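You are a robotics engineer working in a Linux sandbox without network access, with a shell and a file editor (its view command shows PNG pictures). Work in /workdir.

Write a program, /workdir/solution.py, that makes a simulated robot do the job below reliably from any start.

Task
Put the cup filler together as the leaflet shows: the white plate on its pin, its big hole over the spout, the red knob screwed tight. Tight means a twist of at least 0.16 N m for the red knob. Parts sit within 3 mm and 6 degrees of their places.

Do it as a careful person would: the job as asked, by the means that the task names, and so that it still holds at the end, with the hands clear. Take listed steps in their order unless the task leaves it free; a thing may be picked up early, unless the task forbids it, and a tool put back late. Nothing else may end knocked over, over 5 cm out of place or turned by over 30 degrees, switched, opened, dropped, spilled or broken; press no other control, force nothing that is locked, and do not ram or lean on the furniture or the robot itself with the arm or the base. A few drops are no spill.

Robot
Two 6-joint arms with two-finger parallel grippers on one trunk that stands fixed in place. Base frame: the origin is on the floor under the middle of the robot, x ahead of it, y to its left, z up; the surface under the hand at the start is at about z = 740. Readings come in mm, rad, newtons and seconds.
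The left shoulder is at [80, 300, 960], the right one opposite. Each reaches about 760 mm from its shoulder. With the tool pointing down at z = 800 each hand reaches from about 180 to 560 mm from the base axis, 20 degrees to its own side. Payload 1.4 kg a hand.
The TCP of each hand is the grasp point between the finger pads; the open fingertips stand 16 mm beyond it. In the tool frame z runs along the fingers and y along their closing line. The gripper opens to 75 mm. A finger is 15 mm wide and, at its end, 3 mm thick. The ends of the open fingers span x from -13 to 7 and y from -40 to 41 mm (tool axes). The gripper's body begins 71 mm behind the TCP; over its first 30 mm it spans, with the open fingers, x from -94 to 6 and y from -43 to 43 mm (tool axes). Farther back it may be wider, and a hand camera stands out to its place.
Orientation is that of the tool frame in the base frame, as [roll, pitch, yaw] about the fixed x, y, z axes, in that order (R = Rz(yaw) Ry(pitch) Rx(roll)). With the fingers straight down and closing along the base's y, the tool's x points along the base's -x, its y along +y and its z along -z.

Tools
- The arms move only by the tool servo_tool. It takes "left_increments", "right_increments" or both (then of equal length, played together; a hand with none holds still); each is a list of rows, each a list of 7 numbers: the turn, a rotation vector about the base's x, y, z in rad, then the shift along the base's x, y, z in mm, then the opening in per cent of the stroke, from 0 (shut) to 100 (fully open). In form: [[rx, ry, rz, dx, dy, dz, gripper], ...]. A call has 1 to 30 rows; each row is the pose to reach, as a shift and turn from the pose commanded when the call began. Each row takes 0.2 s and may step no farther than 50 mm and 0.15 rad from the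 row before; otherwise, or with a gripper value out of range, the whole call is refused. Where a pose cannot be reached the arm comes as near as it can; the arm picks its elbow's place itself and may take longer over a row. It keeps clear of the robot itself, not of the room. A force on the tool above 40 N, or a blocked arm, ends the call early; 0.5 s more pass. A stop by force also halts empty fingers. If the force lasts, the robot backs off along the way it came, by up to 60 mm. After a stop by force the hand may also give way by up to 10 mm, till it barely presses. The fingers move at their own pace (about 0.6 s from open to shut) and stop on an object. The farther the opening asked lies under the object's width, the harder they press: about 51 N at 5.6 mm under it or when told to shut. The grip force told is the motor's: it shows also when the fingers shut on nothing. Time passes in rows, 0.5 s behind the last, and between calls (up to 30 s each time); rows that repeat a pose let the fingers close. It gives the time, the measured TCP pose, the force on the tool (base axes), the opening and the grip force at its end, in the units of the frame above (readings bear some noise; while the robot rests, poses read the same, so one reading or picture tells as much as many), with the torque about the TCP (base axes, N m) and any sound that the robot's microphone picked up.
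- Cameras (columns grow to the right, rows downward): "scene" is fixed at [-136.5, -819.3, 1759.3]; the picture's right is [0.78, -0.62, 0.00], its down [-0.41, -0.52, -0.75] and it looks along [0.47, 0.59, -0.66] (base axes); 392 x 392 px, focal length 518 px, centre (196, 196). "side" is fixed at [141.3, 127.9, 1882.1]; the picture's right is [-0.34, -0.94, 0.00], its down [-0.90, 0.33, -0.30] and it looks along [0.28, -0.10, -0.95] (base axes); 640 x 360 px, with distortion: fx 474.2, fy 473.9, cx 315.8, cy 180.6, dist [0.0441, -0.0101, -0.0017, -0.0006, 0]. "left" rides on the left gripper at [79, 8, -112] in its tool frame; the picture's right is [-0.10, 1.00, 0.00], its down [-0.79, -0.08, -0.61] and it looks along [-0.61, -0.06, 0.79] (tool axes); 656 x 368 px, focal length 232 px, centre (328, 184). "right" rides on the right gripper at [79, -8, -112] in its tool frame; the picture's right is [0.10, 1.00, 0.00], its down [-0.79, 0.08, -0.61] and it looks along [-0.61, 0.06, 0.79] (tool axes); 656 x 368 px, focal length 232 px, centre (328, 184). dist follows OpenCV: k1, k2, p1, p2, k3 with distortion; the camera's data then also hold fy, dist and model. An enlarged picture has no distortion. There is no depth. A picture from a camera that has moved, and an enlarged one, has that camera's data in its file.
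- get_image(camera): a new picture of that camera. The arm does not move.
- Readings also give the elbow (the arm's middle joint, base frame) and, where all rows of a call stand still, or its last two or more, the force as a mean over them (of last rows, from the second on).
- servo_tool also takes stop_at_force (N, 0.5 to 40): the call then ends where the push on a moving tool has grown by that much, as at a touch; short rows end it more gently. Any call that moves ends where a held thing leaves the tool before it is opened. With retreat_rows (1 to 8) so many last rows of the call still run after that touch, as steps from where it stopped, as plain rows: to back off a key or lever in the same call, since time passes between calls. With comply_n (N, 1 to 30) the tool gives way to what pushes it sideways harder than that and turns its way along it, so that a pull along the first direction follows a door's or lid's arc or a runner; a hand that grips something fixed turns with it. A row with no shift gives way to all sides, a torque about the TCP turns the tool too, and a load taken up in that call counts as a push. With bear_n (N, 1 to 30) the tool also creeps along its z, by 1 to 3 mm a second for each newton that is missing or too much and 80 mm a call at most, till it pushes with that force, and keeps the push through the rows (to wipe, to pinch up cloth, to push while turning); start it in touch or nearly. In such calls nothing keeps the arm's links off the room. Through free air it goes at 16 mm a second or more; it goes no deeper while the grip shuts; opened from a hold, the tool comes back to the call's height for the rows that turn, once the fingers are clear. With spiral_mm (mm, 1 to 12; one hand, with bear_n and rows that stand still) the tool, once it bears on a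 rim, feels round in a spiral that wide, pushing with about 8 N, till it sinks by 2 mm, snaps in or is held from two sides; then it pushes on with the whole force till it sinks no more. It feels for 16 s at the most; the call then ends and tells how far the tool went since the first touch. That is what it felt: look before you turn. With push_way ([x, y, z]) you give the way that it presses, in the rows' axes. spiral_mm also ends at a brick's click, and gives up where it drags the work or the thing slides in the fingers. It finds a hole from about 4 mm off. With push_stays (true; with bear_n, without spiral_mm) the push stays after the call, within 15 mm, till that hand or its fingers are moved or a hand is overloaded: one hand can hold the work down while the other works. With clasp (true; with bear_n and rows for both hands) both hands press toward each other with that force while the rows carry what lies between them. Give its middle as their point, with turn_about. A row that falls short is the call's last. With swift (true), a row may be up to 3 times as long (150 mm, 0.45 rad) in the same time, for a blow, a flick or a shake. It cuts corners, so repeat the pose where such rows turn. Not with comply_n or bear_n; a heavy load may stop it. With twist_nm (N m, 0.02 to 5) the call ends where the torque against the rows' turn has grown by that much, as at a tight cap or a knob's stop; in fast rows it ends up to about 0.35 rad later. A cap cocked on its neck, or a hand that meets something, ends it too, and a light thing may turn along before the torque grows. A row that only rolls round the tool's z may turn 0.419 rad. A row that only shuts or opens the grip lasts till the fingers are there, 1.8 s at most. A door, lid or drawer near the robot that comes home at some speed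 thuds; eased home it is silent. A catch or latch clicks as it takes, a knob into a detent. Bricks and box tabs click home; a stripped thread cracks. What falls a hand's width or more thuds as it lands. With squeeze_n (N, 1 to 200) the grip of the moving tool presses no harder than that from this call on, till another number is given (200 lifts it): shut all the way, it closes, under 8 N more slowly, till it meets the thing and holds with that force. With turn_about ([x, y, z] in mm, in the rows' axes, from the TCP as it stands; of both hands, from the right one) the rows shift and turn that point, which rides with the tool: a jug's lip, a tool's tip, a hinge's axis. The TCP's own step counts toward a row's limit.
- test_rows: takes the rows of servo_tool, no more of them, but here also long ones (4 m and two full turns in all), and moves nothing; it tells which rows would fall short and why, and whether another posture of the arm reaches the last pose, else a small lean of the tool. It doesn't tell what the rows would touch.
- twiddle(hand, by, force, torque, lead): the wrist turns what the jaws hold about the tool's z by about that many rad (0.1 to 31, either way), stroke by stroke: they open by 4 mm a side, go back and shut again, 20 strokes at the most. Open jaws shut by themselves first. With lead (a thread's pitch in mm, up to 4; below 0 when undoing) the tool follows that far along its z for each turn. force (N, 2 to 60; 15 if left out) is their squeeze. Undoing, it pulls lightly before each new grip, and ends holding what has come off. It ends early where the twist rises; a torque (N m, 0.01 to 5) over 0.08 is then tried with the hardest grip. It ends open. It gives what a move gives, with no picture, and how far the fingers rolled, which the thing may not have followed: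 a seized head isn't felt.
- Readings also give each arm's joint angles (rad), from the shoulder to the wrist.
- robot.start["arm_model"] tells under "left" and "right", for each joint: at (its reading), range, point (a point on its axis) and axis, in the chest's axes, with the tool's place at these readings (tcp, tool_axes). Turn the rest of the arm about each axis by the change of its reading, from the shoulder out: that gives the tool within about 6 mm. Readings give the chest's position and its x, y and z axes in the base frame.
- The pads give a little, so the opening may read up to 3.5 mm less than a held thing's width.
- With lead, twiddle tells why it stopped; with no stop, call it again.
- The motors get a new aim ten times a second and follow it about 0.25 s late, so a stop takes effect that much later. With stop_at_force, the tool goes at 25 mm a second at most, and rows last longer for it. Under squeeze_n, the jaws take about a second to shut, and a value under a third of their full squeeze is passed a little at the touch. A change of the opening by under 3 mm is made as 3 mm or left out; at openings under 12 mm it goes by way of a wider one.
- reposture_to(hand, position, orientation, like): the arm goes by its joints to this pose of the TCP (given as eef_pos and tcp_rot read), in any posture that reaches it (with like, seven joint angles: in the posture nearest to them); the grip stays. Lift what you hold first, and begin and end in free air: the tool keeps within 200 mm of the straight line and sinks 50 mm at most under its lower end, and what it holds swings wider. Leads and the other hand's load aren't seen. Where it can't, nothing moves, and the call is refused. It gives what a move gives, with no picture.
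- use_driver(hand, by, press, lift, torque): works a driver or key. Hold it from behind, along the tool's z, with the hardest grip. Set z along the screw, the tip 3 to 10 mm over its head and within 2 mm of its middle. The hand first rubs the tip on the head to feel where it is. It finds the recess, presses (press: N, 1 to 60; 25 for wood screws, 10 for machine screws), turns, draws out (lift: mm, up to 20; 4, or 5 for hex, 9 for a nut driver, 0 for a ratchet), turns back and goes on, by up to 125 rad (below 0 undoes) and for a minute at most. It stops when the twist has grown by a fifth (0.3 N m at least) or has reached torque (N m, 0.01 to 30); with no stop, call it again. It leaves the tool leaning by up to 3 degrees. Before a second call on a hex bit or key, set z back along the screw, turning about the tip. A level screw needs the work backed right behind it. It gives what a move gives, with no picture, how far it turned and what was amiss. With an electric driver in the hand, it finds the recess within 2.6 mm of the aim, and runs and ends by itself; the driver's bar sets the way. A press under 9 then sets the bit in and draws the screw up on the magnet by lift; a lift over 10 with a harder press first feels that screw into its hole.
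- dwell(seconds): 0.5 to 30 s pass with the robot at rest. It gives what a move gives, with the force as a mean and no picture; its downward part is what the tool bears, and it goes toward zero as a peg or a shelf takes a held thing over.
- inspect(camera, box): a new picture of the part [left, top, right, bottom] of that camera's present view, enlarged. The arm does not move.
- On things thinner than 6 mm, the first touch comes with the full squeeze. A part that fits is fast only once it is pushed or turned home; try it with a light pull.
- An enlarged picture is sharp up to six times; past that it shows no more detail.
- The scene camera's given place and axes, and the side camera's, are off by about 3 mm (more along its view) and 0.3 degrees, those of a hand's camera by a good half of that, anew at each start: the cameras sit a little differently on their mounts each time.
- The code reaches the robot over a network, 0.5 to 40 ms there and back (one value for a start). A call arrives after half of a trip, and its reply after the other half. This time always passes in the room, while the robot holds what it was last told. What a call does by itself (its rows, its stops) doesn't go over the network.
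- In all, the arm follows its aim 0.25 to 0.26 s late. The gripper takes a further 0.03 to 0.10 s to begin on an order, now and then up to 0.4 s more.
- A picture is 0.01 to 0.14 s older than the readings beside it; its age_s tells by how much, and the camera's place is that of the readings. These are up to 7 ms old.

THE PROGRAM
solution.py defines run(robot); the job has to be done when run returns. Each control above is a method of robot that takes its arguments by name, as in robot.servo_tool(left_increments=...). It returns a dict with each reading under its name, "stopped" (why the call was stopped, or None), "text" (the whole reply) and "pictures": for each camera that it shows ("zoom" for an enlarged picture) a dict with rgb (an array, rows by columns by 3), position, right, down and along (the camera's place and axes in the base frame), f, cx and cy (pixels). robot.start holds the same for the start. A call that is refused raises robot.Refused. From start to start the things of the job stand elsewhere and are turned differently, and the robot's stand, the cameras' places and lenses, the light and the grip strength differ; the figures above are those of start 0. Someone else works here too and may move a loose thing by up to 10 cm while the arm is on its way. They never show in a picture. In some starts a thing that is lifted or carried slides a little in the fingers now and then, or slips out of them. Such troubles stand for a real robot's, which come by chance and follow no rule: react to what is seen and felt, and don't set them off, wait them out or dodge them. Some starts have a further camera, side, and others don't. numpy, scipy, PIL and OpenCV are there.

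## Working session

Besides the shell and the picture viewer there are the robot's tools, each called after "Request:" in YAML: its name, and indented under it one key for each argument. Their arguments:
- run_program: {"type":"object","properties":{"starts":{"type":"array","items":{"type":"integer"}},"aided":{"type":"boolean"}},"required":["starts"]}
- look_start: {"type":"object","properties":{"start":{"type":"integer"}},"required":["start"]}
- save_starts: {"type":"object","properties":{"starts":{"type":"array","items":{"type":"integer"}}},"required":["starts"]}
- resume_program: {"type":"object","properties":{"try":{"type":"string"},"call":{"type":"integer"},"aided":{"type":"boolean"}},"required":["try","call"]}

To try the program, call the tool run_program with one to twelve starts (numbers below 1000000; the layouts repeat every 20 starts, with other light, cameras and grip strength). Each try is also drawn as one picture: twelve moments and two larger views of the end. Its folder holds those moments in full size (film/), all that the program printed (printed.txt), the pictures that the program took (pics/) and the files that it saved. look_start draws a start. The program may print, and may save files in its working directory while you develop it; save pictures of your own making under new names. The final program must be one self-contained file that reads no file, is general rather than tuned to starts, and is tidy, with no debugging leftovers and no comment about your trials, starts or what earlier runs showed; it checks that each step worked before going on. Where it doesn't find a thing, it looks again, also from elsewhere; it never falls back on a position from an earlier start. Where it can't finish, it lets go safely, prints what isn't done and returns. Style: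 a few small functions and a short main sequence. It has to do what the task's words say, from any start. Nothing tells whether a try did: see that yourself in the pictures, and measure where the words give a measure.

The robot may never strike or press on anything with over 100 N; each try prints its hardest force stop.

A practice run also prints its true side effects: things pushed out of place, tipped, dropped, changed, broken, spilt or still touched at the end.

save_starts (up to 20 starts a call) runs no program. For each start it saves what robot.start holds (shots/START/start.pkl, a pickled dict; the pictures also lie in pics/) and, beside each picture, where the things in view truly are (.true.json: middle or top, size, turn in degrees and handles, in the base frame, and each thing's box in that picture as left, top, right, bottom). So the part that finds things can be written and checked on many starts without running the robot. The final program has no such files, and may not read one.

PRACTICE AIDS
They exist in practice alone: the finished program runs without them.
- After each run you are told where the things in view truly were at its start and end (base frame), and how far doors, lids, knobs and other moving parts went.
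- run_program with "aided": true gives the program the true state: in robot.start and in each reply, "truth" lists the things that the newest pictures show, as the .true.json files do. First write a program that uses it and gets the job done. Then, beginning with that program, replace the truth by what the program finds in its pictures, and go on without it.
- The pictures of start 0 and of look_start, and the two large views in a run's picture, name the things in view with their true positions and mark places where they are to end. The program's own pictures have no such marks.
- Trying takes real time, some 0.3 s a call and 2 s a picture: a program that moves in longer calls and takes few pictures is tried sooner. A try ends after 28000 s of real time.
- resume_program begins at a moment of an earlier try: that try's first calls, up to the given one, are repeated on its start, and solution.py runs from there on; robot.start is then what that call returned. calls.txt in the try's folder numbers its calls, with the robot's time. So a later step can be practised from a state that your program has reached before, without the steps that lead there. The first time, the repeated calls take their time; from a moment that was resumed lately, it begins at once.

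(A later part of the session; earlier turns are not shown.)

View /workdir/pics/m.png

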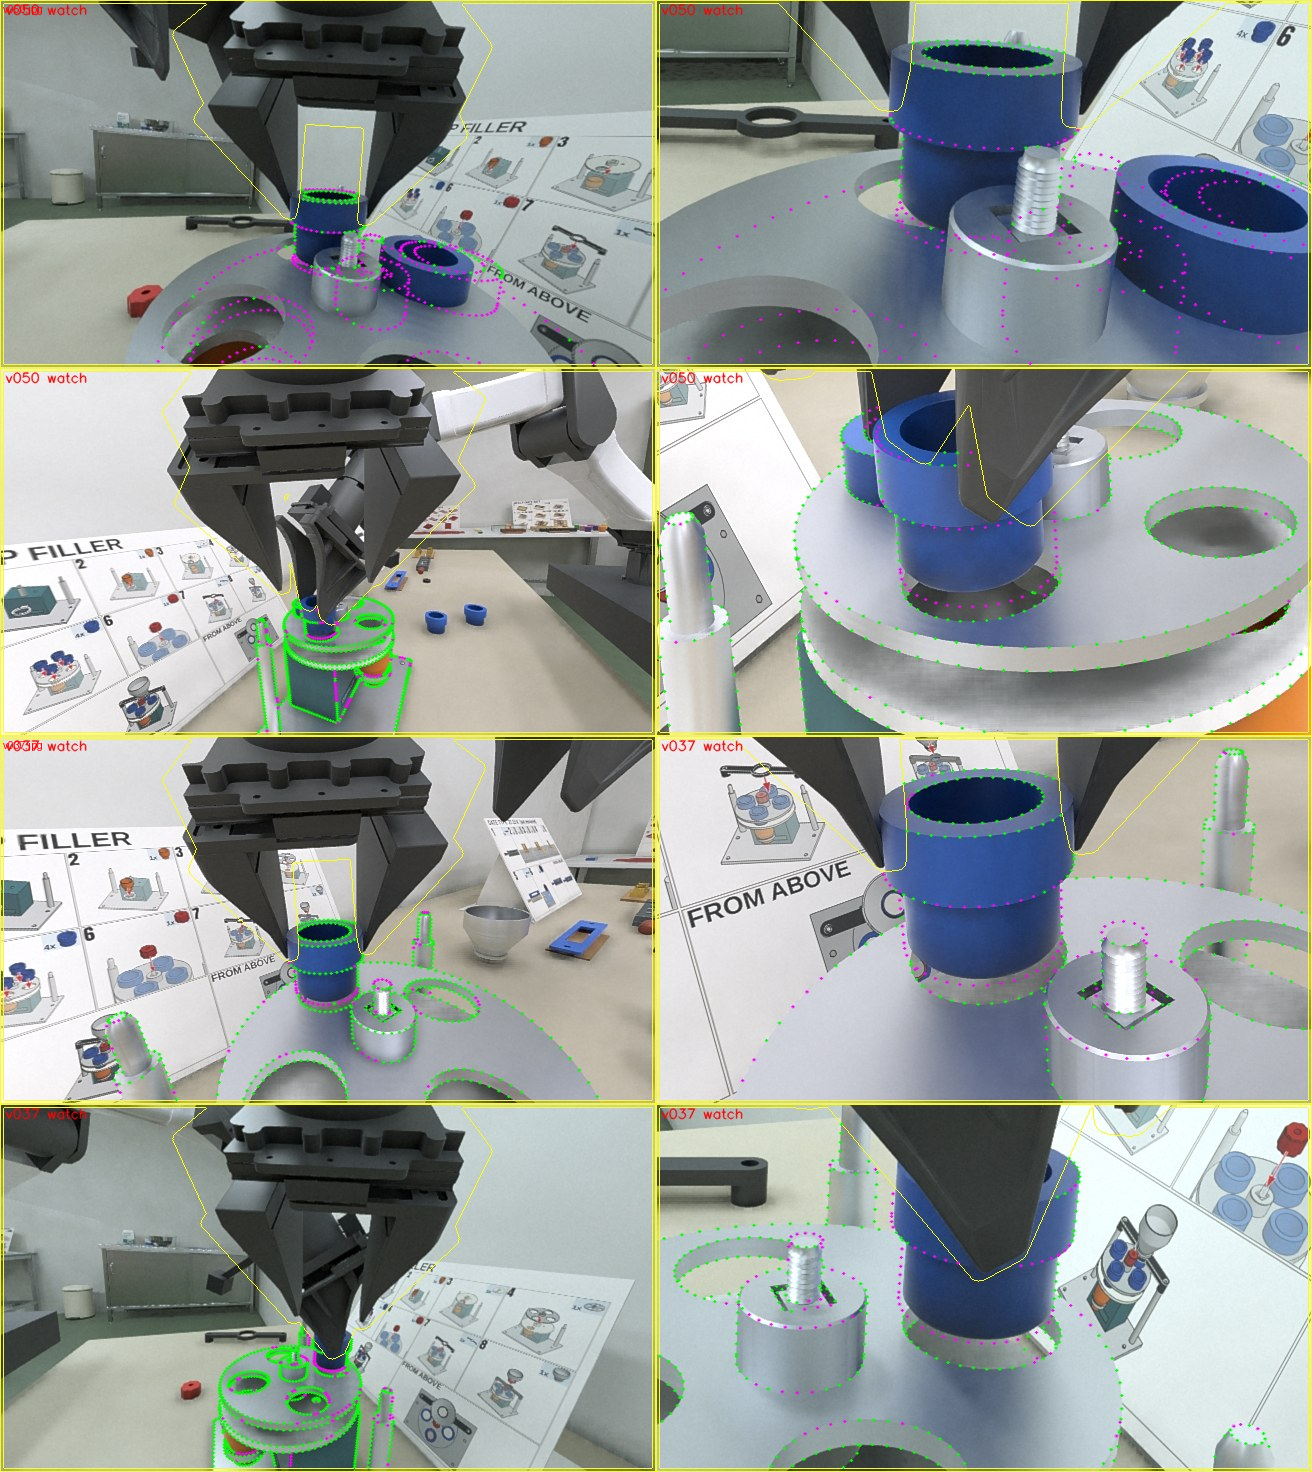

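```bash
cd /workdir; ls; wc -l src/*.py dev/*.py; cat build.py; cat src/a_geometry.py src/b_shapes.py src/c_models.py
```

```text
build.py
dev
pics
runs
shots
solution.py
src
start0
tab.py
   76 src/a_geometry.py
  113 src/b_shapes.py
   82 src/c_models.py
  252 src/d_vision.py
  146 src/e_arm.py
   69 src/f_scene.py
  160 src/g_cell.py
  143 src/h_job.py
   39 dev/base.py
   14 dev/cal_fix.py
   26 dev/cal_parts.py
   37 dev/calib.py
    4 dev/ed.py
   68 dev/hooks.py
   38 dev/kin.py
   22 dev/lg.py
   25 dev/lib.py
   42 dev/models0.py
   12 dev/mont.py
   26 dev/pnp.py
   23 dev/t1.py
   19 dev/t10.py
    5 dev/t11.py
   24 dev/t2.py
   21 dev/t3.py
   23 dev/t4.py
   21 dev/t5.py
    7 dev/t6.py
    9 dev/t7.py
   15 dev/t8.py
    6 dev/t9.py
  129 dev/vis0.py
   33 dev/x1.py
   10 dev/x2.py
   29 dev/x3.py
 1768 total
import glob,sys
parts=[open(f).read().strip('\n') for f in sorted(glob.glob('/workdir/src/[a-z]_*.py'))]+[open(f).read() for f in sys.argv[1:]]
open('/workdir/solution.py','w').write('\n\n\n'.join(parts).rstrip('\n')+'\n')
"""Assemble the cup filler: spout, plate, wheel, four cups, knob, bridge, hopper.

The arms' readings are too coarse for the fits, so every move is steered by the hand
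cameras: solid models of the machine and its parts are fitted to the edges in the pictures.
Lengths are in mm, angles in rad, poses are 4 x 4 matrices in the base frame.
"""
import cv2
import numpy as np
from numpy.linalg import inv, norm
from scipy.spatial.transform import Rotation

DEG = np.pi / 180
UP = np.array([0.0, 0.0, 1.0])


class Trouble(Exception):
    """A step did not work out."""


# ---------------------------------------------------------------- poses

def turn(vector):
    return cv2.Rodrigues(np.asarray(vector, float))[0]


def turn_of(R):
    return Rotation.from_matrix(R[:3, :3]).as_rotvec()


def pose(R=np.eye(3), p=(0, 0, 0)):
    T = np.eye(4)
    T[:3, :3], T[:3, 3] = R, p
    return T


def at(x=0, y=0, z=0, yaw=0):
    return pose(turn([0, 0, yaw]), (x, y, z))


def apply(T, P):
    return np.asarray(P, float) @ T[:3, :3].T + T[:3, 3]


def unit(v):
    return v / np.maximum(norm(v, axis=-1, keepdims=True), 1e-9)


def nudged(T, twist, pivot=None):
    """T turned by twist[:3] about the pivot (its own origin if none) and shifted by twist[3:]."""
    pivot = T[:3, 3] if pivot is None else pivot
    R = turn(twist[:3])
    return pose(R, pivot - R @ pivot + twist[3:]) @ T


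def twist_between(A, B):
    """The twist that nudges pose A to pose B."""
    return np.r_[turn_of(B[:3, :3] @ A[:3, :3].T), B[:3, 3] - A[:3, 3]]


def yaw_of(T):
    return np.arctan2(T[1, 0] - T[0, 1], T[0, 0] + T[1, 1])


def tilt_of(T):
    return np.arccos(np.clip(T[2, 2], -1, 1))


def wrap(angle, period=2 * np.pi):
    return (angle + period / 2) % period - period / 2


def tool(p, heading, lean):
    """A tool pose with a level closing line, whose fingers lean from straight down toward the heading."""
    return pose(turn([0, 0, heading]) @ turn([0, -lean, 0]) @ np.diag([-1.0, 1, -1]), p)


# ---------------------------------------------------------------- solid models

def solid(z0, z1, r0, r1=None, x=0, y=0, hx=0, hy=0, lobes=0, hole=0, rims='bt'):
    """An upright cone, or a box of half sizes hx, hy grown by the radius. rims: which outlines show."""
    return dict(z0=z0, z1=z1, r0=r0, r1=r0 if r1 is None else r1, x=x, y=y, hx=hx, hy=hy,
                lobes=lobes, hole=hole, rims=rims)


def is_box(s):
    return s['hx'] > 0


def rim_points(s, angle, level, corner=None):
    """Points of a solid's lower (level 0) or upper (level 1) outline."""
    corner = np.sign(np.c_[np.cos(angle), np.sin(angle)]) if corner is None else corner
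    r = s['r%d' % level] + s['lobes'] * np.cos(8 * angle)
    return np.c_[s['x'] + corner[:, 0] * s['hx'] + r * np.cos(angle),
                 s['y'] + corner[:, 1] * s['hy'] + r * np.sin(angle),
                 np.full(len(angle), s['z%d' % level], float)]


def rim_samples(s, level, step):
    """Evenly spread points of that outline, with their tangents."""
    P, D = [], []
    if not is_box(s):
        n = 4 * int(np.clip(s['r0'] * np.pi / 2 / step, 3, 22))
        angle = (np.arange(n) + 0.5) * 2 * np.pi / n
        P.append(rim_points(s, angle, level))
        D.append(unit(rim_points(s, angle + 1e-4, level) - P[0]))
    for k, (nx, ny) in enumerate([(1, 0), (0, 1), (-1, 0), (0, -1)]):
        half = s['hy'] if nx else s['hx']
        if half:
            n = int(np.clip(2 * half / step, 3, 36))
            t = (2 * np.arange(n) + 1) / n - 1
            P.append(rim_points(s, np.full(n, k * np.pi / 2), level, np.c_[nx + t * ny, ny + t * nx]))
            D.append(np.tile([-ny, nx, 0.0], (n, 1)))
    return np.vstack(P), np.vstack(D)


class Shape:
    """A union of solids less its holes; tells which edges a camera can see."""

    def __init__(self, solids, step=3.0):
        self.solids, self.step = solids, step
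        self.table = {k: np.array([s[k] for s in solids], np.float32) for k in solids[0] if k != 'rims'}
        self.height = float(self.table['z1'].max())
        P, D, upper = [], [], []
        for s in solids:
            found = [rim_samples(s, level, step) + (level,) for level in (0, 1) if 'bt'[level] in s['rims']]
            if is_box(s) and s['rims']:
                found.append(self.uprights(s, (np.arange(4) + 0.5) * np.pi / 2) + (0,))
            for p, d, level in found:
                P.append(p), D.append(d), upper.append(np.full(len(p), level == 1))
        P, D, upper = np.vstack(P), np.vstack(D), np.concatenate(upper)
        real = self.is_crease(P, D)
        self.P, self.D = P[real], D[real]
        self.tops = P[real & upper], D[real & upper]
        self.bounds = np.array([P.min(0) - 1.5, P.max(0) + 1.5])

    def is_crease(self, P, D):
        a = unit(np.cross(D, np.where(np.abs(D[:, 2:]) < 0.5, UP, [1.0, 0, 0])))
        b = np.cross(D, a)
        inside = sum(self.distance(P + 0.5 * (a * np.cos(t) + b * np.sin(t))) < 0
                     for t in (np.arange(16) + 0.5) * np.pi / 8)
        return inside % 8 != 0

    def uprights(self, s, angle):
        low, high = rim_points(s, angle, 0), rim_points(s, angle, 1)
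        n = int(np.clip((s['z1'] - s['z0']) / self.step * 1.3, 1, 30))
        t = (np.arange(n)[:, None] + 0.5) / n
        return (low[:, None] + (high - low)[:, None] * t).reshape(-1, 3), np.repeat(unit(high - low), n, 0)

    def edges(self, eye):
        """The creases, and the sides of the round solids as seen from the eye."""
        P, D = [self.P], [self.D]
        angle = np.arange(97) * np.pi / 48 + 0.01
        for s in self.solids:
            if not (s['hole'] or is_box(s) or s['z1'] - s['z0'] < 2.5):
                low = rim_points(s, angle, 0)
                out = np.cross(rim_points(s, angle + 1e-4, 0) - low, rim_points(s, angle, 1) - low)
                facing = ((eye - low) * out).sum(1)
                k = np.nonzero(facing[:-1] * facing[1:] < 0)[0]
                p, d = self.uprights(s, angle[k] + np.pi / 48 * facing[k] / (facing[k] - facing[k + 1]))
                P.append(p), D.append(d)
        return np.vstack(P), np.vstack(D)

    def distance(self, P):
        """Rough signed distance of points from the surface."""
        t, P = self.table, P.astype(np.float32)
        dx, dy, z = P[:, :1] - t['x'], P[:, 1:2] - t['y'], P[:, 2:]
        qx, qy = np.abs(dx) - t['hx'], np.abs(dy) - t['hy']
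        r = t['r0'] + (t['r1'] - t['r0']) * np.clip((z - t['z0']) / (t['z1'] - t['z0']), 0, 1)
        if t['lobes'].any():
            r = r + t['lobes'] * np.cos(8 * np.arctan2(dy, dx))
        d = np.hypot(np.maximum(qx, 0), np.maximum(qy, 0)) + np.minimum(np.maximum(qx, qy), 0) - r
        d = np.maximum(d, np.maximum(t['z0'] - z, z - t['z1']) - t['hole'])
        hole = t['hole'] > 0
        body = d[:, ~hole].min(1)
        return np.maximum(body, -d[:, hole].min(1)) if hole.any() else body

    def hides(self, P, eye, margin=-0.12):
        """Whether the shape, grown by the margin, stands between each point and the eye."""
        way = unit(eye - P) + 1e-9
        walls = (self.bounds[:, None] - P) / way
        t = np.maximum(walls.min(0).max(1), 0.8 + 3 * max(margin, 0))
        end = np.minimum(walls.max(0).min(1), norm(eye - P, axis=1))
        hidden, live = np.zeros(len(P), bool), np.nonzero(t < end)[0]
        while len(live):
            d = self.distance(P[live] + way[live] * t[live, None]) - margin
            hidden[live[d < 0]] = True
            t[live] += np.maximum(0.9 * d, np.minimum(0.7 + 0.04 * t[live], 2.5))
            live = live[(d >= 0) & (t[live] < end[live])]
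        return hidden
# The machine's frame: origin on the table under the shaft, x from the spout's ring to the posts.
ARM = 48.0
QUARTERS = [(1, 0), (0, 1), (0, -1), (-1, 0)]
MACHINE = Shape(
    [solid(0, 5.5, 0, x=-5, hx=79, hy=117.5),
     solid(5.5, 102.1, 1, x=23, hx=37, hy=48.8),
     solid(102.1, 144, 0, hx=6, hy=6),
     solid(144, 147.4, 1.7, 0, hx=4.3, hy=4.3, rims='t'),
     solid(147.4, 160.5, 3.9, rims='t'),
     solid(102.1, 107.2, 2.9, x=20, y=-24),
     solid(107.2, 109.1, 2.9, 1.5, x=20, y=-24, rims='t'),
     solid(57.7, 64.8, 24, x=-ARM),
     solid(57.7, 64.8, 17, x=-ARM, hole=1),
     solid(57.7, 64.8, 0, x=-19, hx=8, hy=8, rims='')]
    + [s for y in (-100, 100) for s in (solid(5.5, 137.1, 7.95, x=ARM, y=y, rims='t'),
                                        solid(137.1, 159.1, 4.9, x=ARM, y=y, rims=''),
                                        solid(159.1, 163, 4.9, 2.9, x=ARM, y=y, rims='t'))], 4)
SPOUT = Shape([solid(0, 19.3, 15.6, rims='b'), solid(19.3, 31.5, 20.9, 25.2, rims='b'), solid(31.5, 57, 25.2, rims='t'),
               solid(31.5, 57, 22, hole=1, rims='t'), solid(19.3, 31.5, 13, 22, hole=1, rims=''),
               solid(0, 19.3, 13, hole=1, rims='b')])
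PLATE = Shape([solid(0, 5.9, 76), solid(5.9, 21.8, 16), solid(0, 21.8, 9.2, hole=1),
               solid(0, 5.9, 17.9, x=-ARM, hole=1), solid(0, 5.9, 3.4, x=20, y=-24, hole=1)])
WHEEL = Shape([solid(0, 5.9, 76), solid(5.9, 21.6, 15), solid(0, 21.6, 0, hx=6.25, hy=6.25, hole=1)]
              + [solid(0, 5.9, 20.2, x=ARM * x, y=ARM * y, hole=1) for x, y in QUARTERS])
CUP = Shape([solid(0, 21.4, 19.8, rims='b'), solid(21.4, 37, 23), solid(0, 37, 16, hole=1)])
KNOB = Shape([solid(0, 20, 15.4, lobes=0.7), solid(0, 20, 4.2, hole=1)], 2.5)
BRIDGE = Shape([solid(14, 23.8, 28), solid(14, 23.8, 11, hy=100), solid(14, 23.8, 21.2, hole=1)]
               + [s for y in (-100, 100) for s in (solid(0, 14, 11, y=y, rims='b'), solid(0, 23.8, 5.3, y=y, hole=1))])
HOPPER = Shape([solid(0, 11.8, 20, rims='b'), solid(11.8, 17.5, 26.2), solid(17.5, 62, 21.7, 48.4, rims=''),
                solid(62, 92, 48.4), solid(62, 92, 45.2, hole=1, rims='t'),
                solid(17.5, 62, 18.7, 45.2, hole=1, rims='')])
TABLE = 740.0

# A finger in the tool frame: z, x of its front edge, thickness. Its back edge lies at x = 7.5.
FINGER = np.array([(15, -3, 3), (8, -10, 5), (0, -18, 7.5), (-10, -28, 10.5), (-20, -38, 14), (-35, -56, 20), (-55, -95, 29)])
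PINCH = np.array([2.0, 0, 10])


def gripper(gap):
    """Corner points, in the tool frame, of the two fingers, the slide and the motor."""
    fingers = [[(x, side * (gap / 2 + y), z) for z, front, thick in FINGER
                for x, y in ((7.5, 0), (7.5, thick), (front / 2, thick), (front, 0), (front, min(thick, 5)))]
               for side in (1, -1)]
    slide = [(x, y, z) for x in (6, -44, -94) for y in (-45, 0, 45) for z in (-57, -85)]
    motor = [(30 * np.cos(a) - 43, 30 * np.sin(a), z) for a in np.arange(8) * np.pi / 4 for z in (-85, -140, -190)]
    return [np.array(points, float) for points in (*fingers, slide, motor)]


def gripper_skin(gap):
    """Points spread over the gripper and its camera, in the tool frame."""
    z = np.r_[15:-20:-3.5, -20:-56:-7]
    front, thick = (np.interp(-z, -FINGER[:, 0], FINGER[:, k]) for k in (1, 2))
    skin = [np.c_[7.5 + (front - 7.5) * t, side * (gap / 2 + out * thick * min(1, 2.3 - 2 * t)), z]
            for t in np.linspace(0, 1, 6) for out in (0, 1) for side in (1, -1)]
    skin += [np.mgrid[-94:7:11, -45:46:10, -85:-56:28].reshape(3, -1).T, gripper(gap)[3],
             np.mgrid[70:101:15, -20:21:10, -135:-104:15].reshape(3, -1).T, np.mgrid[0:70:10, 0:1, -118:-117].reshape(3, -1).T]
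    return np.vstack(skin)


class Kind:
    """A kind of part. period: the turn after which it looks the same (0: any). colour: a test on r, g, b
    relative to the table's. The fingers pinch it over this width, this high up and this far off its axis.
    gates: heights over its seat at which it meets a guide, each with the sideways error that the guide takes."""

    def __init__(self, name, shape, count, period, colour, pinch, gates):
        self.name, self.shape, self.count, self.period, self.colour = name, shape, count, period * DEG, colour
        (self.width, self.height, self.offset), self.gates = pinch, gates
        self.size = norm(shape.P[:, :2], axis=1).max()


def grey(r, g, b):
    return (b > 1.06 * r) & (b < 1.7 * r) & (g > 0.35)


KINDS = SPOUT_KIND, PLATE_KIND, WHEEL_KIND, CUP_KIND, KNOB_KIND, BRIDGE_KIND, HOPPER_KIND = (
    Kind('spout', SPOUT, 1, 0, lambda r, g, b: (r > 1.2 * g) & (g > 1.35 * b), (50.4, 44, 0), [(19.3, 0.7)]),
    Kind('plate', PLATE, 1, 360, grey, (32, 16, 0), [(58.4, 2.5), (45.3, 1.2), (7, 0.9)]),
    Kind('wheel', WHEEL, 1, 90, grey, (30, 16, 0), [(36.6, 1.2), (23.5, 0.7)]),
    Kind('cup', CUP, 4, 0, lambda r, g, b: (b > 2 * r) & (b > 1.4 * g), (46, 30, 0), [(21.4, 0.4)]),
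    Kind('knob', KNOB, 1, 45, lambda r, g, b: (r > 1.6 * g) & (g < 1.35 * b), (30, 10.5, 0), [(15, 0.5)]),
    Kind('bridge', BRIDGE, 1, 180, lambda r, g, b: (r < 0.62) & (b < 0.8) & (b < 1.8 * r), (56, 20, 0), [(26, 0.8)]),
    Kind('hopper', HOPPER, 1, 0, grey, (3.2, 85, 46.8), [(11.8, 0.7)]))
```

```bash
cd /workdir; cat src/d_vision.py
```

```text
# ---------------------------------------------------------------- fitting models to pictures

def doubt(tilt, yaw, xy, z):
    return np.array([tilt * DEG, tilt * DEG, yaw * DEG, xy, xy, z])


class Posed:
    """Something whose pose T is fitted. doubt: how far its pivot may be from where the anchor pose has it.
    After a fit, seen counts the edge points that were looked for and match is the share that was found."""

    def __init__(self, T, doubt=None, pivot=(0, 0, 0)):
        self.T, self.doubt, self.lever = T, doubt, at(*pivot)
        self.anchor = self.carrier = None
        self.match = self.seen = 0

    @property
    def pivot(self):
        return (self.T @ self.lever)[:3, 3]


class Body(Posed):
    def __init__(self, shape, T, doubt=None):
        super().__init__(T, doubt, (0, 0, shape.height / 2))
        self.shape = shape


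class Shot(Posed):
    """Pictures from one place of a camera."""

    def __init__(self, views, T, doubt=None, pivot=(0, 0, 0)):
        super().__init__(T, doubt, pivot)
        self.views = views


class View:
    """One picture. Pixel coordinates count from the middle of the first pixel."""

    def __init__(self, picture):
        self.rgb, self.f = picture['rgb'], picture['f']
        self.centre = np.array([picture['cx'], picture['cy']]) - 0.5
        u, _, w = np.linalg.svd(np.c_[picture['right'], picture['down'], picture['along']])
        self.told = pose(u @ w, picture['position'])
        self.size = np.array(self.rgb.shape[1::-1])
        self.smooth = cv2.GaussianBlur(self.rgb.astype(np.float32), (0, 0), 0.7)
        self.free = np.zeros(self.rgb.shape[:2], bool)
        self.free[4:-4, 4:-4] = True
        self.fields = {}

    def cover(self, T, pieces, margin=2.0):
        """Ignore what these convex pieces, at pose T in the camera's frame, may hide."""
        mask = np.zeros(self.free.shape, np.uint8)
        for Q in (apply(T, piece) for piece in pieces):
            Q = Q[Q[:, 2] > 25]
            if len(Q) > 2:
                outline = [cv2.convexHull(np.round(self.pixels(Q)).astype(np.int32))]
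                cv2.fillPoly(mask, outline, 1)
                cv2.polylines(mask, outline, True, 1, int(2 * margin * self.f / Q[:, 2].max()) + 3)
        self.free &= mask == 0
        return self

    def pixels(self, Q):
        """Where points given in the camera's frame appear."""
        return Q[..., :2] / np.maximum(Q[..., 2:], 1) * self.f + self.centre

    def index(self, uv):
        return (np.clip(uv[..., 1] + 0.5, 0, self.size[1] - 1).astype(int),
                np.clip(uv[..., 0] + 0.5, 0, self.size[0] - 1).astype(int))

    def field(self, reach):
        """For 12 directions, how clearly an edge of that direction passes within reach of each pixel."""
        if reach not in self.fields:
            gx, gy = (cv2.Sobel(self.smooth, -1, *d, scale=1 / 8) for d in ((1, 0), (0, 1)))
            xx, xy, yy = (gx * gx).mean(2), (gx * gy).mean(2), (gy * gy).mean(2)
            strength, angle = np.sqrt(xx + yy), 0.5 * np.arctan2(2 * xy, xx - yy)
            strength = np.clip((strength - 1.2) / 6, 0, 1) * strength / (cv2.dilate(strength, np.ones((3, 3))) + 1e-3)
            kernel = cv2.getStructuringElement(cv2.MORPH_ELLIPSE, (2 * (reach // 2) + 1,) * 2)
            F = np.array([cv2.GaussianBlur(cv2.dilate(strength * np.exp(-(wrap(angle - k * np.pi / 12, np.pi) / 0.3) ** 2),
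                                                      kernel), (0, 0), 0.4 * reach) for k in range(12)])
            self.fields[reach] = F - 0.7 * F.mean(0)
        return self.fields[reach]

    def support(self, poses, P, D, reach):
        """How well the edge points agree with the picture for each of many poses in the camera's frame."""
        scores, field = [], self.field(reach)
        for T in np.array_split(poses.astype(np.float32), len(poses) // 2000 + 1):
            R = T[:, :3, :3].transpose(0, 2, 1)
            Q = P.astype(np.float32) @ R + T[:, None, :3, 3]
            uv = self.pixels(Q)
            along = self.pixels(Q + 0.5 * D.astype(np.float32) @ R) - uv
            way = np.round(np.arctan2(along[..., 0], -along[..., 1]) * 12 / np.pi).astype(int) % 12
            row, col = self.index(uv)
            free = self.free[row, col]
            scores.append((field[way, row, col] * free).sum(1) / np.maximum(free.sum(1), 0.6 * len(P)))
        return np.concatenate(scores)

    def steps_across(self, uv, normal, reach):
        """Offsets and strengths of the three clearest steps in colour along each normal."""
        s = np.arange(-reach - 1.5, reach + 1.6, 0.5)
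        line = uv[:, None] + normal[:, None] * s[:, None]
        along = (normal[:, ::-1] * [1, -1])[:, None]
        colour = sum(cv2.remap(self.smooth, (line + k * along).astype(np.float32), None, cv2.INTER_LINEAR,
                               borderMode=cv2.BORDER_REPLICATE) for k in (-1.6, -0.5, 0.5, 1.6)) / 4
        slope = norm(colour[:, 2:] - colour[:, :-2], axis=2) / np.sqrt(3)
        slope = cv2.GaussianBlur(slope, (3, 1), 0)
        a, b, c = slope[:, :-2], slope[:, 1:-1], slope[:, 2:]
        peak = np.where((b > a) & (b >= c) & (b > 2.5), b, 0)
        offset = s[2:-2] + 0.25 * (a - c) / np.minimum(a - 2 * b + c, -1e-6)
        best = np.argsort(-peak, axis=1)[:, :3]
        return np.take_along_axis(offset, best, 1), np.take_along_axis(peak, best, 1)


def visible_edges(body, view, camera, others=()):
    """The body's edge points and tangents, in its own frame, that the view should show."""
    eye = apply(inv(body.T), camera[:3, 3])
    P, D = body.shape.edges(eye)
    Q = apply(inv(camera) @ body.T, P)
    ok = (Q[:, 2] > 20) & view.free[view.index(view.pixels(Q))] & (np.abs((unit(eye - P) * D).sum(1)) < 0.97)
    ok[ok] = ~body.shape.hides(P[ok], eye)
    for other in others:
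        if other is not body:
            back = inv(other.T)
            ok[ok] = ~other.shape.hides(apply(back @ body.T, P[ok]), apply(back, camera[:3, 3]), 0.3)
    return P[ok], D[ok]


class Track:
    """The edge points of one body in one view, with the steps in the picture that they may belong to."""

    def __init__(self, body, shot, view, others):
        self.body, self.shot, self.view = body, shot, view
        self.P, self.D = visible_edges(body, view, shot.T, others)

    def search(self, reach):
        T = inv(self.shot.T) @ self.body.T
        self.origin = self.view.pixels(apply(T, self.P))
        along = unit(self.view.pixels(apply(T, self.P + 0.05 * self.D)) - self.origin)
        self.normal = along[:, ::-1] * [-1, 1]
        self.offset, self.peak = self.view.steps_across(self.origin, self.normal, reach + 1)

    def misfit(self, reach):
        """Each point's distance from its step, its weight, its place, and the distance's gradient in space."""
        X = apply(self.body.T, self.P)
        Q = apply(inv(self.shot.T), X)
        gap = self.offset - ((self.view.pixels(Q) - self.origin) * self.normal).sum(1)[:, None]
        best = np.where(self.peak > 0, (gap / reach) ** 2 - 0.15 * np.log1p(self.peak), 1e9).argmin(1)[:, None]
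        gap, peak = np.take_along_axis(gap, best, 1)[:, 0], np.take_along_axis(self.peak, best, 1)[:, 0]
        weight = np.minimum(peak / 8, 1) * np.maximum(0, 1 - (gap / reach) ** 2) ** 2
        slope = np.c_[self.normal, -(self.normal * Q[:, :2]).sum(1) / Q[:, 2]] * self.view.f / Q[:, 2:]
        return gap, weight, X, slope @ self.shot.T[:3, :3].T


def refine(shots, bodies, others=(), reaches=(6, 4, 2.5, 1.6), held=()):
    """Move the cameras and bodies that are in doubt, and not held still, until the bodies' edges lie on the
    pictures' edges. A body with a carrier also moves along with that camera."""
    free = [t for t in shots + bodies if t.doubt is not None and t not in held]
    slot = {t: slice(6 * i, 6 * i + 6) for i, t in enumerate(free)}
    anchors = {t: t.T if t.anchor is None else t.anchor for t in free}
    for stage, reach in enumerate(reaches):
        if stage in (0, 3):
            tracks = [Track(b, s, v, [*bodies, *others]) for s in shots for v in s.views for b in bodies]
            tracks = [t for t in tracks if len(t.P)]
        for track in tracks:
            track.search(reach)
        for _ in range(3 if free else 0):
            H, g = np.zeros((6 * len(free),) * 2), np.zeros(6 * len(free))
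            for t, k in slot.items():
                H[k, k] += np.diag(t.doubt ** -2.0)
                g[k] += twist_between(t.T @ t.lever, anchors[t] @ t.lever) / t.doubt ** 2
            for track in tracks:
                gap, weight, X, slope = track.misfit(reach)
                J, weight = np.zeros((len(gap), len(g))), weight / (0.6 * reach) ** 2
                for t, sign in ((track.body, 1), (track.body.carrier, 1), (track.shot, -1)):
                    if t in slot:
                        J[:, slot[t]] += sign * np.c_[np.cross(X - t.pivot, slope), slope]
                H += J.T @ (J * weight[:, None])
                g += J.T @ (weight * gap)
            step = np.linalg.solve(H, g)
            moves = {t: nudged(np.eye(4), step[k], t.pivot) for t, k in slot.items()}
            for t in free:
                carried = moves.get(t.carrier, np.eye(4))
                t.T, anchors[t] = carried @ moves[t] @ t.T, carried @ anchors[t]
    weights = [track.misfit(1.6)[1] for track in tracks]
    for t in shots + bodies:
        own = [w for w, track in zip(weights, tracks) if t in (track.body, track.shot)]
        t.seen = sum(map(len, own))
        t.match = sum(w.sum() for w in own) / max(t.seen, 1)


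def scatter(T, doubt, pivot, count):
    """Poses spread at random round T."""
    twists = RANDOM.normal(size=(count, 6)) * doubt
    twists[0] = 0
    moves = np.tile(np.eye(4), (count, 1, 1))
    moves[:, :3, :3] = Rotation.from_rotvec(twists[:, :3]).as_matrix()
    moves[:, :3, 3] = pivot - moves[:, :3, :3] @ pivot + twists[:, 3:]
    return moves @ T


RANDOM = np.random.default_rng(0)


def thinned(P, D, count):
    k = np.linspace(0, len(P) - 1, min(count, len(P))).astype(int)
    return P[k], D[k]


def best_of(thing, starts, shot, bodies, others, reaches=(8, 6, 4, 2.5, 1.6)):
    """Refine the pose of a shot or body alone from several starts and keep the one that matches best."""
    anchor, results = thing.anchor, []
    thing.anchor = thing.T if anchor is None else anchor
    for T in starts:
        thing.T = T
        refine([shot], bodies, others, reaches, held=[t for t in [shot] + bodies if t is not thing])
        results.append((thing.match, thing.seen, thing.T))
    thing.match, thing.seen, thing.T = max(results, key=lambda r: r[0] * r[1] / (r[1] + 30))
    thing.anchor = anchor
    return thing.match


def likeliest(view, poses, P, D, reach, keep):
    """Indices of the best supported poses (in the camera's frame) that differ visibly from each other."""
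    order = np.argsort(-view.support(poses, P, D, reach))[:200]
    uv = view.pixels(P[::4] @ poses[order, :3, :3].transpose(0, 2, 1) + poses[order, None, :3, 3])
    chosen = []
    for i in range(len(order)):
        if len(chosen) < keep and all(norm(uv[i] - uv[j], axis=1).mean() > reach for j in chosen):
            chosen.append(i)
    return order[chosen]


def locate_camera(shot, bodies, others=(), count=12000):
    """Search the whole of the shot's doubt for the camera pose that shows the bodies as they are."""
    view = shot.views[0]
    edges = [(b.T, *visible_edges(b, view, shot.T, [*bodies, *others])) for b in bodies]
    P, D = thinned(np.vstack([apply(T, P) for T, P, _ in edges]), np.vstack([D @ T[:3, :3].T for T, _, D in edges]), 150)
    shot.match = 0.0
    if len(P) >= 60:
        cameras = scatter(shot.T, shot.doubt, shot.pivot, count)
        best_of(shot, cameras[likeliest(view, inv(cameras), P, D, 6, 3)], shot, bodies, others)
    return shot.match


def locate_body(shot, body, others=(), count=6000, along=np.zeros(3)):
    """Search the whole of the body's doubt, and some way along a line, for the pose in which the shot shows it."""
    view = shot.views[0]
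    P, D = thinned(*visible_edges(body, view, shot.T, others), 140)
    body.match = 0.0
    if len(P) >= 20:
        poses = scatter(body.T, body.doubt, body.pivot, count)
        poses[:, :3, 3] += RANDOM.normal(size=(count, 1)) * along
        best_of(body, poses[likeliest(view, inv(shot.T) @ poses, P, D, 6, 4)], shot, [body], others)
    return body.match
```

```bash
cd /workdir; cat src/e_arm.py src/f_scene.py
```

```text
# ---------------------------------------------------------------- the arms

STROKE = 75.0
LEVER = np.array([200.0, 200, 200, 1, 1, 1])


class Chain:
    """An arm's joints as the robot describes them."""

    def __init__(self, model, chest):
        self.joints = [i for i, axis in enumerate(model['axis']) if norm(axis) > 0.5]
        self.rest, self.limits, self.axes, self.points = (
            np.array(model[k], float)[self.joints] for k in ('at', 'range', 'axis', 'point'))
        self.axes, self.chest = unit(self.axes), chest
        self.tcp = pose(Rotation.from_matrix(np.transpose(model['tool_axes'])).as_matrix(), model['tcp'])
        self.shoulder = apply(chest, self.points[0])

    def forward(self, q):
        """The tool's pose, and its twist for each joint."""
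        T, axes, points = self.chest, [], []
        for axis, point, angle in zip(self.axes, self.points, q - self.rest):
            axes.append(T[:3, :3] @ axis), points.append(apply(T, point))
            R = turn(axis * angle)
            T = T @ pose(R, point - R @ point)
        T = T @ self.tcp
        return T, np.c_[axes, np.cross(axes, T[:3, 3] - points)].T

    def solve(self, goal, q):
        """Joint angles near q for the goal, and by how much they miss it."""
        for _ in range(25):
            T, J = self.forward(q)
            miss, J = twist_between(T, goal) * LEVER, J * LEVER[:, None]
            if norm(miss) < 0.02:
                break
            step = np.linalg.solve(J.T @ J + 25 * np.eye(6), J.T @ miss)
            q = q + step * min(1, 0.4 / np.abs(step).max())
        return q, norm(miss)


class Arm:
    """One arm. It learns from sightings how its true pose T differs from its readings, and moves by true poses."""

    PRIOR = np.r_[[4 * DEG] * 6, doubt(0.5, 0.5, 30, 15), doubt(1, 1, 4, 4)]
    NOISE = doubt(0.5, 0.5, 2.5, 2.5)

    def __init__(self, robot, hand):
        start = robot.start
        self.robot, self.hand, self.side = robot, hand, 1 if hand == 'left' else -1
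        self.chain = Chain(start['arm_model'][hand], pose(np.transpose(start['chest axes']), start['chest position']))
        self.errors, self.spread, self.sightings = np.zeros(18), np.diag(self.PRIOR ** 2), []
        self.leftover, self.opening = (np.zeros(6), np.zeros(3)), STROKE
        self.take(start)
        self.mount = inv(self.read) @ View(start['pictures'][hand]).told

    def take(self, reply):
        value = {k[len(self.hand) + 1:]: v for k, v in reply.items() if k.startswith(self.hand + '_')}
        self.read = pose(Rotation.from_euler('xyz', value['tcp_rot']).as_matrix(), value['eef_pos'])
        self.q = self.chain.solve(self.read, np.array(value['joint angles'])[self.chain.joints])[0]
        self.gap, self.force, self.torque = value['finger_gap'], value['wrist_force'], value['wrist_torque']
        self.reply, modelled = reply, self.model(self.q)[0]
        self.T = nudged(modelled, self.unmodelled(modelled))

    def mounts(self):
        return nudged(np.eye(4), self.errors[6:12], self.chain.shoulder), nudged(np.eye(4), self.errors[12:])

    def model(self, q):
        """The true pose at these readings, and its twist for each of the errors."""
        base, tip = self.mounts()
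        T, J = self.chain.forward(q + self.errors[:6])
        T, by_base = base @ T @ tip, np.eye(6)
        by_base[3:, :3] = np.cross(np.eye(3), T[:3, 3] - self.chain.shoulder).T
        return T, np.c_[J, by_base, np.kron(np.eye(2), T[:3, :3])]

    def unmodelled(self, T):
        """What the model missed at the last sighting, fading with the distance from there."""
        twist, where = self.leftover
        return twist * np.exp(-(norm(T[:3, 3] - where) / 200) ** 4)

    def sighted(self, T, learn=False):
        """Take note that the tool truly stands at T."""
        if learn:
            self.sightings.append((self.q, T))
            for _ in range(3):
                H, g = np.diag(self.PRIOR ** -2), -self.errors / self.PRIOR ** 2
                for q, seen in self.sightings:
                    modelled, J = self.model(q)
                    H += (J.T / self.NOISE ** 2) @ J
                    g += (J.T / self.NOISE ** 2) @ twist_between(modelled, seen)
                self.spread = inv(H)
                self.errors += self.spread @ g
        self.T, self.leftover = T, (twist_between(self.model(self.q)[0], T), T[:3, 3])

    def doubt(self):
        J = self.model(self.q)[1]
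        return np.sqrt(np.diag(J @ self.spread @ J.T) + (1.5 * self.NOISE) ** 2)

    def joints_for(self, T, q=None):
        """The joint readings at which the tool truly stands at T, and by how much they miss it."""
        base, tip = self.mounts()
        goal = inv(base) @ nudged(T, -self.unmodelled(T)) @ inv(tip)
        q, miss = self.chain.solve(goal, (self.q if q is None else q) + self.errors[:6])
        return q - self.errors[:6], miss

    def room(self, T):
        """How far, in rad, the joints stay from their limits and the elbow from straight at T."""
        q, miss = self.joints_for(T, self.chain.rest)
        limits = self.chain.limits
        return -1.0 if miss > 1 else min((q - limits[:, 0]).min(), (limits[:, 1] - q).min(), q[2] - 0.35)

    def play(self, twists, **options):
        rows = [[*map(float, twist), 100 * self.opening / STROKE] for twist in twists]
        self.take(self.robot.servo_tool(**{self.hand + '_increments': rows}, **options))
        return self.reply['stopped']

    def move(self, T, pace=35.0, rest=2, **options):
        """Go straight to T, by pace mm a row. Returns why it stopped early, if it did."""
        twist = twist_between(self.read, self.chain.forward(self.joints_for(T)[0])[0])
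        n = int(np.clip(np.ceil(max(norm(twist[3:]) / pace, norm(twist[:3]) / 0.11)), 1, 30 - rest))
        return self.play([twist * min(k / n, 1) for k in range(1, n + rest + 1)], **options)

    def grip(self, opening, **options):
        self.opening = float(np.clip(opening, 0, STROKE))
        self.play([np.zeros(6)] * 3, **options)

    def view(self, picture):
        return View(picture).cover(inv(self.mount), gripper(self.gap))

    def shot(self):
        """The camera's whole picture."""
        picture = self.robot.get_image(camera=self.hand)['pictures'][self.hand]
        self.wide = self.view(picture)
        return Shot([self.wide], self.T @ self.mount, self.doubt(), inv(self.mount)[:3, 3])

    def closeup(self, camera, point, radius):
        """An enlarged picture round a point, for the camera's true pose."""
        Q, size = apply(inv(camera), point), self.wide.size
        half = size / size[1] * np.clip(self.wide.f * radius / max(Q[2], 50), size[1] / 10, size[1] / 2.5)
        middle = np.clip(self.wide.pixels(Q), half, size - half)
        box = [int(v) for v in np.r_[middle - half, middle + half]]
        return self.view(self.robot.inspect(camera=self.hand, box=box)['pictures']['zoom'])

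    def aimed(self, eye, target):
        """The tool pose that puts the camera at the eye, with the target clear of the fingers."""
        way = np.subtract(target, eye)
        T = tool(eye, np.arctan2(way[1], way[0]), np.arctan2(norm(way[:2]), -way[2]) - 18 * DEG)
        return T @ at(*-self.mount[:3, 3])
# ---------------------------------------------------------------- finding things

GRID = np.mgrid[180:860:5, -640:640:5].reshape(2, -1).T.astype(float)
ON_TABLE = doubt(0.05, 10, 8, 0.1)


class Part(Body):
    def __init__(self, kind, T):
        super().__init__(kind.shape, T)
        self.kind, self.held = kind, None
        self.unsure(ON_TABLE)

    def unsure(self, doubt):
        self.doubt = doubt * (1, 1, 1 if self.kind.period else 1e-3, 1, 1, 1)


def upright(xy, yaw):
    """Poses on the table."""
    T = np.tile(at(z=TABLE), (len(xy), 1, 1))
    T[:, :2, 3], T[:, :3, :3] = xy, Rotation.from_rotvec(np.outer(yaw, UP)).as_matrix()
    return T


def spot_machine(shot):
    """The machine as it stands before the shot's camera, found from the largest teal patch."""
    view = shot.views[0]
    r, g, b = np.moveaxis(view.smooth, 2, 0)
    teal = (g > 1.25 * r) & (b > 1.15 * r) & (b < 1.3 * g) & (g > 25) & view.free
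    count, _, stats, middles = cv2.connectedComponentsWithStats(teal.astype(np.uint8))
    if count < 2 or stats[1:, 4].max() < 150:
        return None
    patch = 1 + stats[1:, 4].argmax()
    ray = shot.T[:3, :3] @ np.r_[(middles[patch] - view.centre) / view.f, 1]
    for area in (11000, 8000, 14000):
        way = ray * view.f * np.sqrt(area * norm(ray) / stats[patch, 4])
        machine = Body(MACHINE, at(*(shot.T[:3, 3] + way - (20, 0, 60))), doubt(7, 8, 12, 12))
        if locate_body(shot, machine, count=50000, along=0.1 * way) > 0.5:
            return machine
    return None


def table_colours(view, camera):
    """The picture's r, g and b relative to the table's."""
    Q = apply(inv(camera), np.c_[GRID[::7], np.full(len(GRID[::7]), TABLE)])
    index = view.index(view.pixels(Q))
    shown = view.free[index] & (Q[:, 2] > 50) & (GRID[::7, 0] > 280) & (GRID[::7, 0] < 700)
    return np.moveaxis(view.smooth / np.median(view.smooth[index][shown], axis=0), 2, 0)


def spot_parts(shot, kind, colours, others):
    """Places on the table where the shot seems to show a part of this kind."""
    view, back = shot.views[0], inv(shot.T)
    mask = cv2.dilate((kind.colour(*colours) & view.free).astype(np.uint8), np.ones((3, 3)))
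    near = cv2.dilate(mask, np.ones((25, 25))) & view.free
    Q = apply(back, np.c_[GRID, np.full(len(GRID), TABLE + kind.shape.height)])
    places = GRID[(near[view.index(view.pixels(Q))] > 0) & (Q[:, 2] > 50) & (norm(Q, axis=1) < 650)]
    yaws = np.arange(0, max(kind.period, 0.01), 6.5 / min(kind.size, 111 if kind is BRIDGE_KIND else 40))
    poses = back @ upright(np.repeat(places, len(yaws), 0), np.tile(yaws, len(places)))
    P, D = thinned(*kind.shape.tops, 70)
    coloured = mask[view.index(view.pixels(P[3::7] @ poses[:, :3, :3].transpose(0, 2, 1) + poses[:, None, :3, 3]))]
    poses, found = poses[coloured.mean(1) > 0.55], []
    support = view.support(poses, P, D, 4) if len(poses) else np.zeros(0)
    while len(poses) and support.max() > 0.06 and len(found) < kind.count + 2:
        part = Part(kind, shot.T @ poses[support.argmax()])
        apart = norm(poses[:, :3, 3] - poses[support.argmax(), :3, 3], axis=1) > 20
        poses, support = poses[apart], support[apart]
        best_of(part, [part.T], shot, [part], others, (5, 3, 2, 1.6))
        found.append(part)
    return found
```

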